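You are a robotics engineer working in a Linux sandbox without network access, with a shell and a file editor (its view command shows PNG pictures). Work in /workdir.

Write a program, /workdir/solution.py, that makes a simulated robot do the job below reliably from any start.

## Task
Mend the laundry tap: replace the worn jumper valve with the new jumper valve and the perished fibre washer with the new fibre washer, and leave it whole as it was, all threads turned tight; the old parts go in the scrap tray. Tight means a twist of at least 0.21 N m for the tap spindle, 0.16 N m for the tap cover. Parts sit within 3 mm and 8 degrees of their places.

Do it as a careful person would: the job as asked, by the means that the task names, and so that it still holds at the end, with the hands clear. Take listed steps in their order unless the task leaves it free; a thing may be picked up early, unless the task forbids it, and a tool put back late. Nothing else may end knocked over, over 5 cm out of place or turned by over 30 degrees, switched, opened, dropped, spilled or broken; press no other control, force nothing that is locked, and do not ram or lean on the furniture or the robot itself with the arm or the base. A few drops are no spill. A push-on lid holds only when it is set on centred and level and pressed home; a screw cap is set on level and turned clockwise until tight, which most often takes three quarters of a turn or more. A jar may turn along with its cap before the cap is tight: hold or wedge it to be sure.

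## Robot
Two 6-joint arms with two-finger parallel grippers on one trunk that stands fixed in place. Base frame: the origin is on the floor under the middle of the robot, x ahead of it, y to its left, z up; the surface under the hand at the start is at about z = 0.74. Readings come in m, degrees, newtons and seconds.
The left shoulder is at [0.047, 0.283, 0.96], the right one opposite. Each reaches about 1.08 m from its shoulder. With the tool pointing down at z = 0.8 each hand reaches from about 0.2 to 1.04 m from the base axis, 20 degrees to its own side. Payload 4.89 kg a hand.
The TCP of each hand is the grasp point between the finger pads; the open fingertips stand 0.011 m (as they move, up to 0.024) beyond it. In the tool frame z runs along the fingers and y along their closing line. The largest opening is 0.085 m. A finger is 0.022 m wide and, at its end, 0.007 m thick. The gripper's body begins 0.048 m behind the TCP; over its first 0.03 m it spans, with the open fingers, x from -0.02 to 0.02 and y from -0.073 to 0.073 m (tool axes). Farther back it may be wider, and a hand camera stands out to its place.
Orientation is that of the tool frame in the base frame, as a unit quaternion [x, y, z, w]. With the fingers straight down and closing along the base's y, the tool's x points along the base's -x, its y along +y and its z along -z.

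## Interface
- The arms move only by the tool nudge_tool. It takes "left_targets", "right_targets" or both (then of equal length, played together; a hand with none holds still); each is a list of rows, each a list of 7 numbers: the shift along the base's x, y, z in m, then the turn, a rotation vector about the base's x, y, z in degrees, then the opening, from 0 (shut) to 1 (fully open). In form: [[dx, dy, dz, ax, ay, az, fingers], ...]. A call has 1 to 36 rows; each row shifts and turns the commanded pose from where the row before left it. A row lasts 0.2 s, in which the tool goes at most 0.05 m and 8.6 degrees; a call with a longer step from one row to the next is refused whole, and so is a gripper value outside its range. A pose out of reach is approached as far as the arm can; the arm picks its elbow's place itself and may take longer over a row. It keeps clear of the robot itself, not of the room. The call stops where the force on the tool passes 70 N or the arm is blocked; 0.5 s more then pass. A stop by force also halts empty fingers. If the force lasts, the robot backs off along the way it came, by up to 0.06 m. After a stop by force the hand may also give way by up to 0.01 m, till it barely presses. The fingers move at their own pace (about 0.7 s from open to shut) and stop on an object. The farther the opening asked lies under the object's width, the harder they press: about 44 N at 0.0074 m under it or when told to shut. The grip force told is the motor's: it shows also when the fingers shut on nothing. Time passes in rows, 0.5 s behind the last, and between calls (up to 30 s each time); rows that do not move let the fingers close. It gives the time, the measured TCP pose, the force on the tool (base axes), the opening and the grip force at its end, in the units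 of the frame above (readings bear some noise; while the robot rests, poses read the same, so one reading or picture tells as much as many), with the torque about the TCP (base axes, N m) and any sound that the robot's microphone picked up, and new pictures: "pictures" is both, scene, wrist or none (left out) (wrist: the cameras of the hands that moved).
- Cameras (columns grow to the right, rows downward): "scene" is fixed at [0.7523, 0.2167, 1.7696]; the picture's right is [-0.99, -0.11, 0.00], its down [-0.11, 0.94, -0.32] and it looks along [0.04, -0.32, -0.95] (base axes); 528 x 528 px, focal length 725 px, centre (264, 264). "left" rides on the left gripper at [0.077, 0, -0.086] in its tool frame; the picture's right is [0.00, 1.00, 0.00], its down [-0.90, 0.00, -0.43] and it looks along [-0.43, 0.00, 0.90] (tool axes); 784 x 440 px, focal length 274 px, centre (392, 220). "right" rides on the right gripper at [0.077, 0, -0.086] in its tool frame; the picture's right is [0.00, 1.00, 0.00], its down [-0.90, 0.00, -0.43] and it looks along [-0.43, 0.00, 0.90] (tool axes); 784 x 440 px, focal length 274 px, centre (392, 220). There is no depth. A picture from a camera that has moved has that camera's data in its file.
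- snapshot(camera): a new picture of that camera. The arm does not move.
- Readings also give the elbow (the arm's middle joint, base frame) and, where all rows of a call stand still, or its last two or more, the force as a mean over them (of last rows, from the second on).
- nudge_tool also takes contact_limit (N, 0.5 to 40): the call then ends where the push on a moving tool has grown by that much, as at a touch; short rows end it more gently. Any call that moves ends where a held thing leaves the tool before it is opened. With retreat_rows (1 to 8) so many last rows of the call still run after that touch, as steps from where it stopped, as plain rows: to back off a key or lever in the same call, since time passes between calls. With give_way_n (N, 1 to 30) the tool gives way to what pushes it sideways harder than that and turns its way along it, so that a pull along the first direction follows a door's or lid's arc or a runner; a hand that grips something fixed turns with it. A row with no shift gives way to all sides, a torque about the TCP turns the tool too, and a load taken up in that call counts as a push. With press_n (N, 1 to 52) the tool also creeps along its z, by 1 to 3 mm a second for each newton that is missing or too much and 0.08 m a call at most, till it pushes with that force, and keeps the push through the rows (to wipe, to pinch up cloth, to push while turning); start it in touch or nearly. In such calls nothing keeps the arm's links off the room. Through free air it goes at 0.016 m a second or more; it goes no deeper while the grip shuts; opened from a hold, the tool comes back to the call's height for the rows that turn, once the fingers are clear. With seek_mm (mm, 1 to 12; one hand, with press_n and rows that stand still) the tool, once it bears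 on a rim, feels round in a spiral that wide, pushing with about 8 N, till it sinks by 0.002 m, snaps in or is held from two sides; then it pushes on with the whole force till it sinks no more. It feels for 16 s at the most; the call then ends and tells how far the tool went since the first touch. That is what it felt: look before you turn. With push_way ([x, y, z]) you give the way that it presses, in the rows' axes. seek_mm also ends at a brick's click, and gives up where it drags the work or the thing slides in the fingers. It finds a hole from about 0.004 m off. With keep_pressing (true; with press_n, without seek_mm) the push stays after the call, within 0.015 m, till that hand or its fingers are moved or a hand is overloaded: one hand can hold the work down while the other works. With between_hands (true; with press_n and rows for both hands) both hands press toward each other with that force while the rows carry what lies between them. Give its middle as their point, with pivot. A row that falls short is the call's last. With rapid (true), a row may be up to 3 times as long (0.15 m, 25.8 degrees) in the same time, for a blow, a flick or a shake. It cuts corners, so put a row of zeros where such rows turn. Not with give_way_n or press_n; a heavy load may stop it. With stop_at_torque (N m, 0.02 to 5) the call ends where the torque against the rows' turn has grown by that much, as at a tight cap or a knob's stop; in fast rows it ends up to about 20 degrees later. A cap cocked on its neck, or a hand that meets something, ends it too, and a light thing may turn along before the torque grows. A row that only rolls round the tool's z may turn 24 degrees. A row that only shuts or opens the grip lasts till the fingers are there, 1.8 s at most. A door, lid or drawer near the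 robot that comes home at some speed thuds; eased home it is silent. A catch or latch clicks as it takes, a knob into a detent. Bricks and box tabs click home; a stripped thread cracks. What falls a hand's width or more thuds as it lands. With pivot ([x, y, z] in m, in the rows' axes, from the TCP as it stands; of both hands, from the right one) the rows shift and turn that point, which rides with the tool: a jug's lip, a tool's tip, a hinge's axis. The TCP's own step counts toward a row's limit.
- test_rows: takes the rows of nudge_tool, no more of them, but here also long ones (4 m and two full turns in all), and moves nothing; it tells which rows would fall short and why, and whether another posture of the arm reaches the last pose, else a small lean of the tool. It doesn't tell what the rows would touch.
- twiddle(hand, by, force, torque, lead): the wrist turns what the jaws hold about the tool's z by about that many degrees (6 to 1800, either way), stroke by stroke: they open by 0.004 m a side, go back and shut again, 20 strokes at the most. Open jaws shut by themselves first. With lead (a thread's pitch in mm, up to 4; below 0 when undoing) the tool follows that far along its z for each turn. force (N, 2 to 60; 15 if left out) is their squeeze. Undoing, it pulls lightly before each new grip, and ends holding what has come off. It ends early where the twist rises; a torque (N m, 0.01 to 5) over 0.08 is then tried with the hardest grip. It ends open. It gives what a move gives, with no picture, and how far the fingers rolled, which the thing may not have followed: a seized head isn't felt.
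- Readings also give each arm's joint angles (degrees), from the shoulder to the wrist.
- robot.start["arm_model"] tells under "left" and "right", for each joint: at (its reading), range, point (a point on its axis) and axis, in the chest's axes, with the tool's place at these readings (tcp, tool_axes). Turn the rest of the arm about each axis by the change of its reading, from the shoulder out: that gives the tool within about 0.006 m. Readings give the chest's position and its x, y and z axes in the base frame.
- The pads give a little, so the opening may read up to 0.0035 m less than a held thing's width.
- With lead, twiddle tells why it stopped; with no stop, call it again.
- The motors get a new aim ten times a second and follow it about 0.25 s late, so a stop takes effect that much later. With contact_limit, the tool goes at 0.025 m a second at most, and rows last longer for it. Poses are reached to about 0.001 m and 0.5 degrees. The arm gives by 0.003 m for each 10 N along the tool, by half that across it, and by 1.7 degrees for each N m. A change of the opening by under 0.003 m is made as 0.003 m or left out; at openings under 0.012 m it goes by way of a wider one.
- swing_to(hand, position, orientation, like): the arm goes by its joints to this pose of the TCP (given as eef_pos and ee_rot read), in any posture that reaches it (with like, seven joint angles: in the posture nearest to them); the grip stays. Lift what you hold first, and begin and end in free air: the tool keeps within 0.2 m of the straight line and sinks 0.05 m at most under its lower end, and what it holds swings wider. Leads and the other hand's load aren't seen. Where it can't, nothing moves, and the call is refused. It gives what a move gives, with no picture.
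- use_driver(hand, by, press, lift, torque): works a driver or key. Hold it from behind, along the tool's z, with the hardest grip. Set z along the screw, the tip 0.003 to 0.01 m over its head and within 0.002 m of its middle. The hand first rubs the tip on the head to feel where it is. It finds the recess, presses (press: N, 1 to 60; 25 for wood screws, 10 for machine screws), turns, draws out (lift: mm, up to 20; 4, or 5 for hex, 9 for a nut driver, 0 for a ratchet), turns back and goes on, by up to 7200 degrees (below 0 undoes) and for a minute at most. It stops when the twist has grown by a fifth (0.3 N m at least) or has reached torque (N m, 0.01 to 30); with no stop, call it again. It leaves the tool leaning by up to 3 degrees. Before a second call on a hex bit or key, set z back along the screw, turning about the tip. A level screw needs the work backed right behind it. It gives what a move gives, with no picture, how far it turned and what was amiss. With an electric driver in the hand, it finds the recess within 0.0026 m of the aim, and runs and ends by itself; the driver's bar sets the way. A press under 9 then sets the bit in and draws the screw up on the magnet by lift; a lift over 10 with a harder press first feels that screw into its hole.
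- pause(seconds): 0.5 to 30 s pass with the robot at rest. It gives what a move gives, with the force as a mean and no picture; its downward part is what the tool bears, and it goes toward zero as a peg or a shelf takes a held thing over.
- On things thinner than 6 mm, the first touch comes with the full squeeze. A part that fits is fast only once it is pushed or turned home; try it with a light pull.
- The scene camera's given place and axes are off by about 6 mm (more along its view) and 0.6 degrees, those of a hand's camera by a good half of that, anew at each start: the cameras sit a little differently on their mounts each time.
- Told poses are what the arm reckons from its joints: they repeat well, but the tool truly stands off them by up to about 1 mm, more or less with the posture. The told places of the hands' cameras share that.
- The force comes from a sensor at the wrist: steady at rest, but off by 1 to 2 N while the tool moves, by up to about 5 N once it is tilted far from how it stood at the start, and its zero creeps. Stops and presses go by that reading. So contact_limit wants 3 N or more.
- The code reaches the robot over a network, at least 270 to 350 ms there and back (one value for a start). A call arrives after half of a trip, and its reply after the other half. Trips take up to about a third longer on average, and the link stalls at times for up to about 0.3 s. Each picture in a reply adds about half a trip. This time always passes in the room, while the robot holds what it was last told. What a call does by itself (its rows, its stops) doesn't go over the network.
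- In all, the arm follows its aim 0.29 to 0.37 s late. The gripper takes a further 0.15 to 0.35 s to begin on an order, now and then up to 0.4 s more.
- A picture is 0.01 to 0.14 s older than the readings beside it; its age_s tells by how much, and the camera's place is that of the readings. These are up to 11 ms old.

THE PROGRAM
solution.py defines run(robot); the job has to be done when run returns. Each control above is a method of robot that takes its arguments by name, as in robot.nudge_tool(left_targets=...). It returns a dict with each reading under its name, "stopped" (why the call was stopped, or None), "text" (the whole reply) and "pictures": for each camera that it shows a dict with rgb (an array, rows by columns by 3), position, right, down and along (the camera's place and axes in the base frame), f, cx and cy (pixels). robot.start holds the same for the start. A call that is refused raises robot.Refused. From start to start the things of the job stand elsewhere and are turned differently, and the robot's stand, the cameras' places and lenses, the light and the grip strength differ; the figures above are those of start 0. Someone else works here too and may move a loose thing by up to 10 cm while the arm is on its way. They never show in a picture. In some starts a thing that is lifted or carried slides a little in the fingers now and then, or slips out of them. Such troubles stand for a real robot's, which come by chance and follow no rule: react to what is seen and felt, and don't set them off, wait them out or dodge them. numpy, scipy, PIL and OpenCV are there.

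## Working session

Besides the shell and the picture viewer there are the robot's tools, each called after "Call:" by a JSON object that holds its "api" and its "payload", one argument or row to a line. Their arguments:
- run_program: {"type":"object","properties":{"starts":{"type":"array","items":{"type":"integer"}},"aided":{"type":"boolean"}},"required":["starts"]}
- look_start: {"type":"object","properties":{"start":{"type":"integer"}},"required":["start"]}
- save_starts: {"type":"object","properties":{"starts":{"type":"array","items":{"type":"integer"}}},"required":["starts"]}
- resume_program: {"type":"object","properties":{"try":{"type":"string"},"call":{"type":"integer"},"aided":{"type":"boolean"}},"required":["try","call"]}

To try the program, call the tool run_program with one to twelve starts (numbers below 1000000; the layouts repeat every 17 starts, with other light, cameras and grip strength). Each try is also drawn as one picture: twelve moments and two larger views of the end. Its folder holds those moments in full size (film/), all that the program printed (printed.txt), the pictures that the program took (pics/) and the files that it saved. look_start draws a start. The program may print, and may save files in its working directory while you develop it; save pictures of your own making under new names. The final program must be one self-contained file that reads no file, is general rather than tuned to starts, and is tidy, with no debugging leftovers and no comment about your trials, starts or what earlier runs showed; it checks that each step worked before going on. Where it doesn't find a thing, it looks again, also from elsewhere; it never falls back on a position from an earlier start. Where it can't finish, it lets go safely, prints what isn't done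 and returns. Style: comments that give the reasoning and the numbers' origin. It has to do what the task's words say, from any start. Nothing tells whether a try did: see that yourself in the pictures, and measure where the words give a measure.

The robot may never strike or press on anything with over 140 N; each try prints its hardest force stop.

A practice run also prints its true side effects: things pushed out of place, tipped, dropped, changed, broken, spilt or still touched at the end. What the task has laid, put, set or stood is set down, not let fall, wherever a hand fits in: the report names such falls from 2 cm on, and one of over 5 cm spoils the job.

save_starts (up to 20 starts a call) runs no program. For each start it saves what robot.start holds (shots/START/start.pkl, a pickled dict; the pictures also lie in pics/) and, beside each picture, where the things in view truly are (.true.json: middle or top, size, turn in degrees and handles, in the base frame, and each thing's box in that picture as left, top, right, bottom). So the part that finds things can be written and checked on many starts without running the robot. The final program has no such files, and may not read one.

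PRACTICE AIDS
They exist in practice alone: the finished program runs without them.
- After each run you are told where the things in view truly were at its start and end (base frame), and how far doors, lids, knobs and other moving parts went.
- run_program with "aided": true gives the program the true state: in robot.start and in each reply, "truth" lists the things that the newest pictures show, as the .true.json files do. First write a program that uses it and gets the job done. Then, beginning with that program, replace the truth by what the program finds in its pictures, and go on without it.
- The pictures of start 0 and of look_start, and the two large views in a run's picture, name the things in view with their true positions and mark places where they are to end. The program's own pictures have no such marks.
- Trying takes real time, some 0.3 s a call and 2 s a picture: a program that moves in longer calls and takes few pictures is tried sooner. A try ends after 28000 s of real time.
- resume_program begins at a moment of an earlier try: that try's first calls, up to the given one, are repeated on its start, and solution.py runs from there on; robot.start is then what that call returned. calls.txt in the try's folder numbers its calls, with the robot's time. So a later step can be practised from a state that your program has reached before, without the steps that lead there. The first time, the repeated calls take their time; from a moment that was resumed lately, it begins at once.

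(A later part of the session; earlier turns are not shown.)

View /workdir/dev/ends056.png

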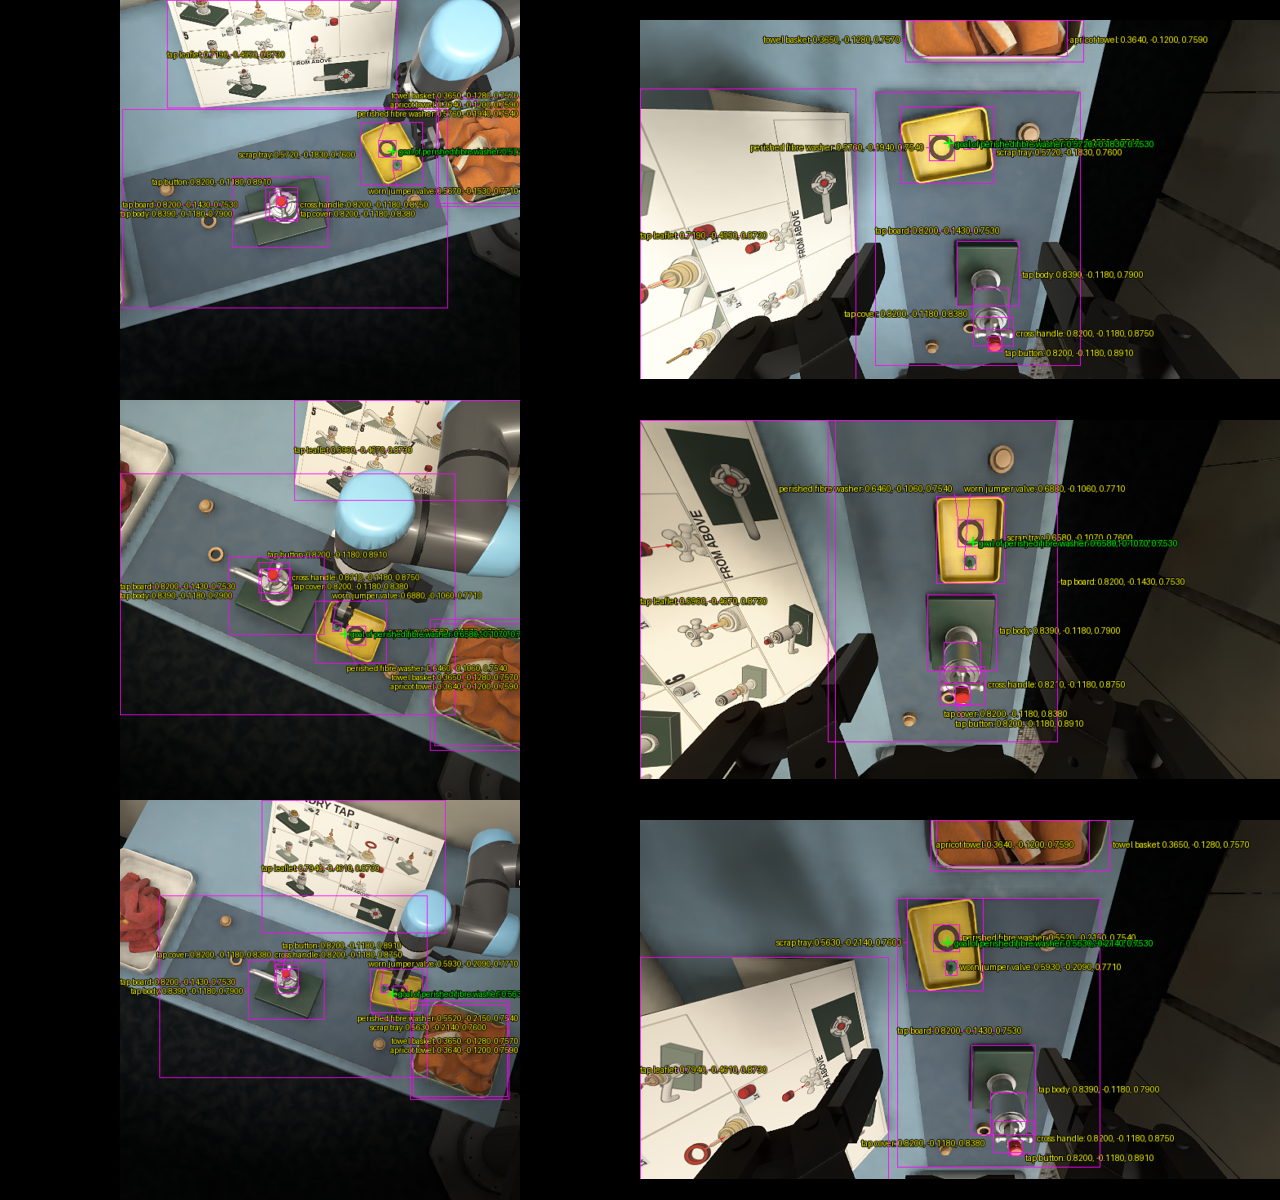

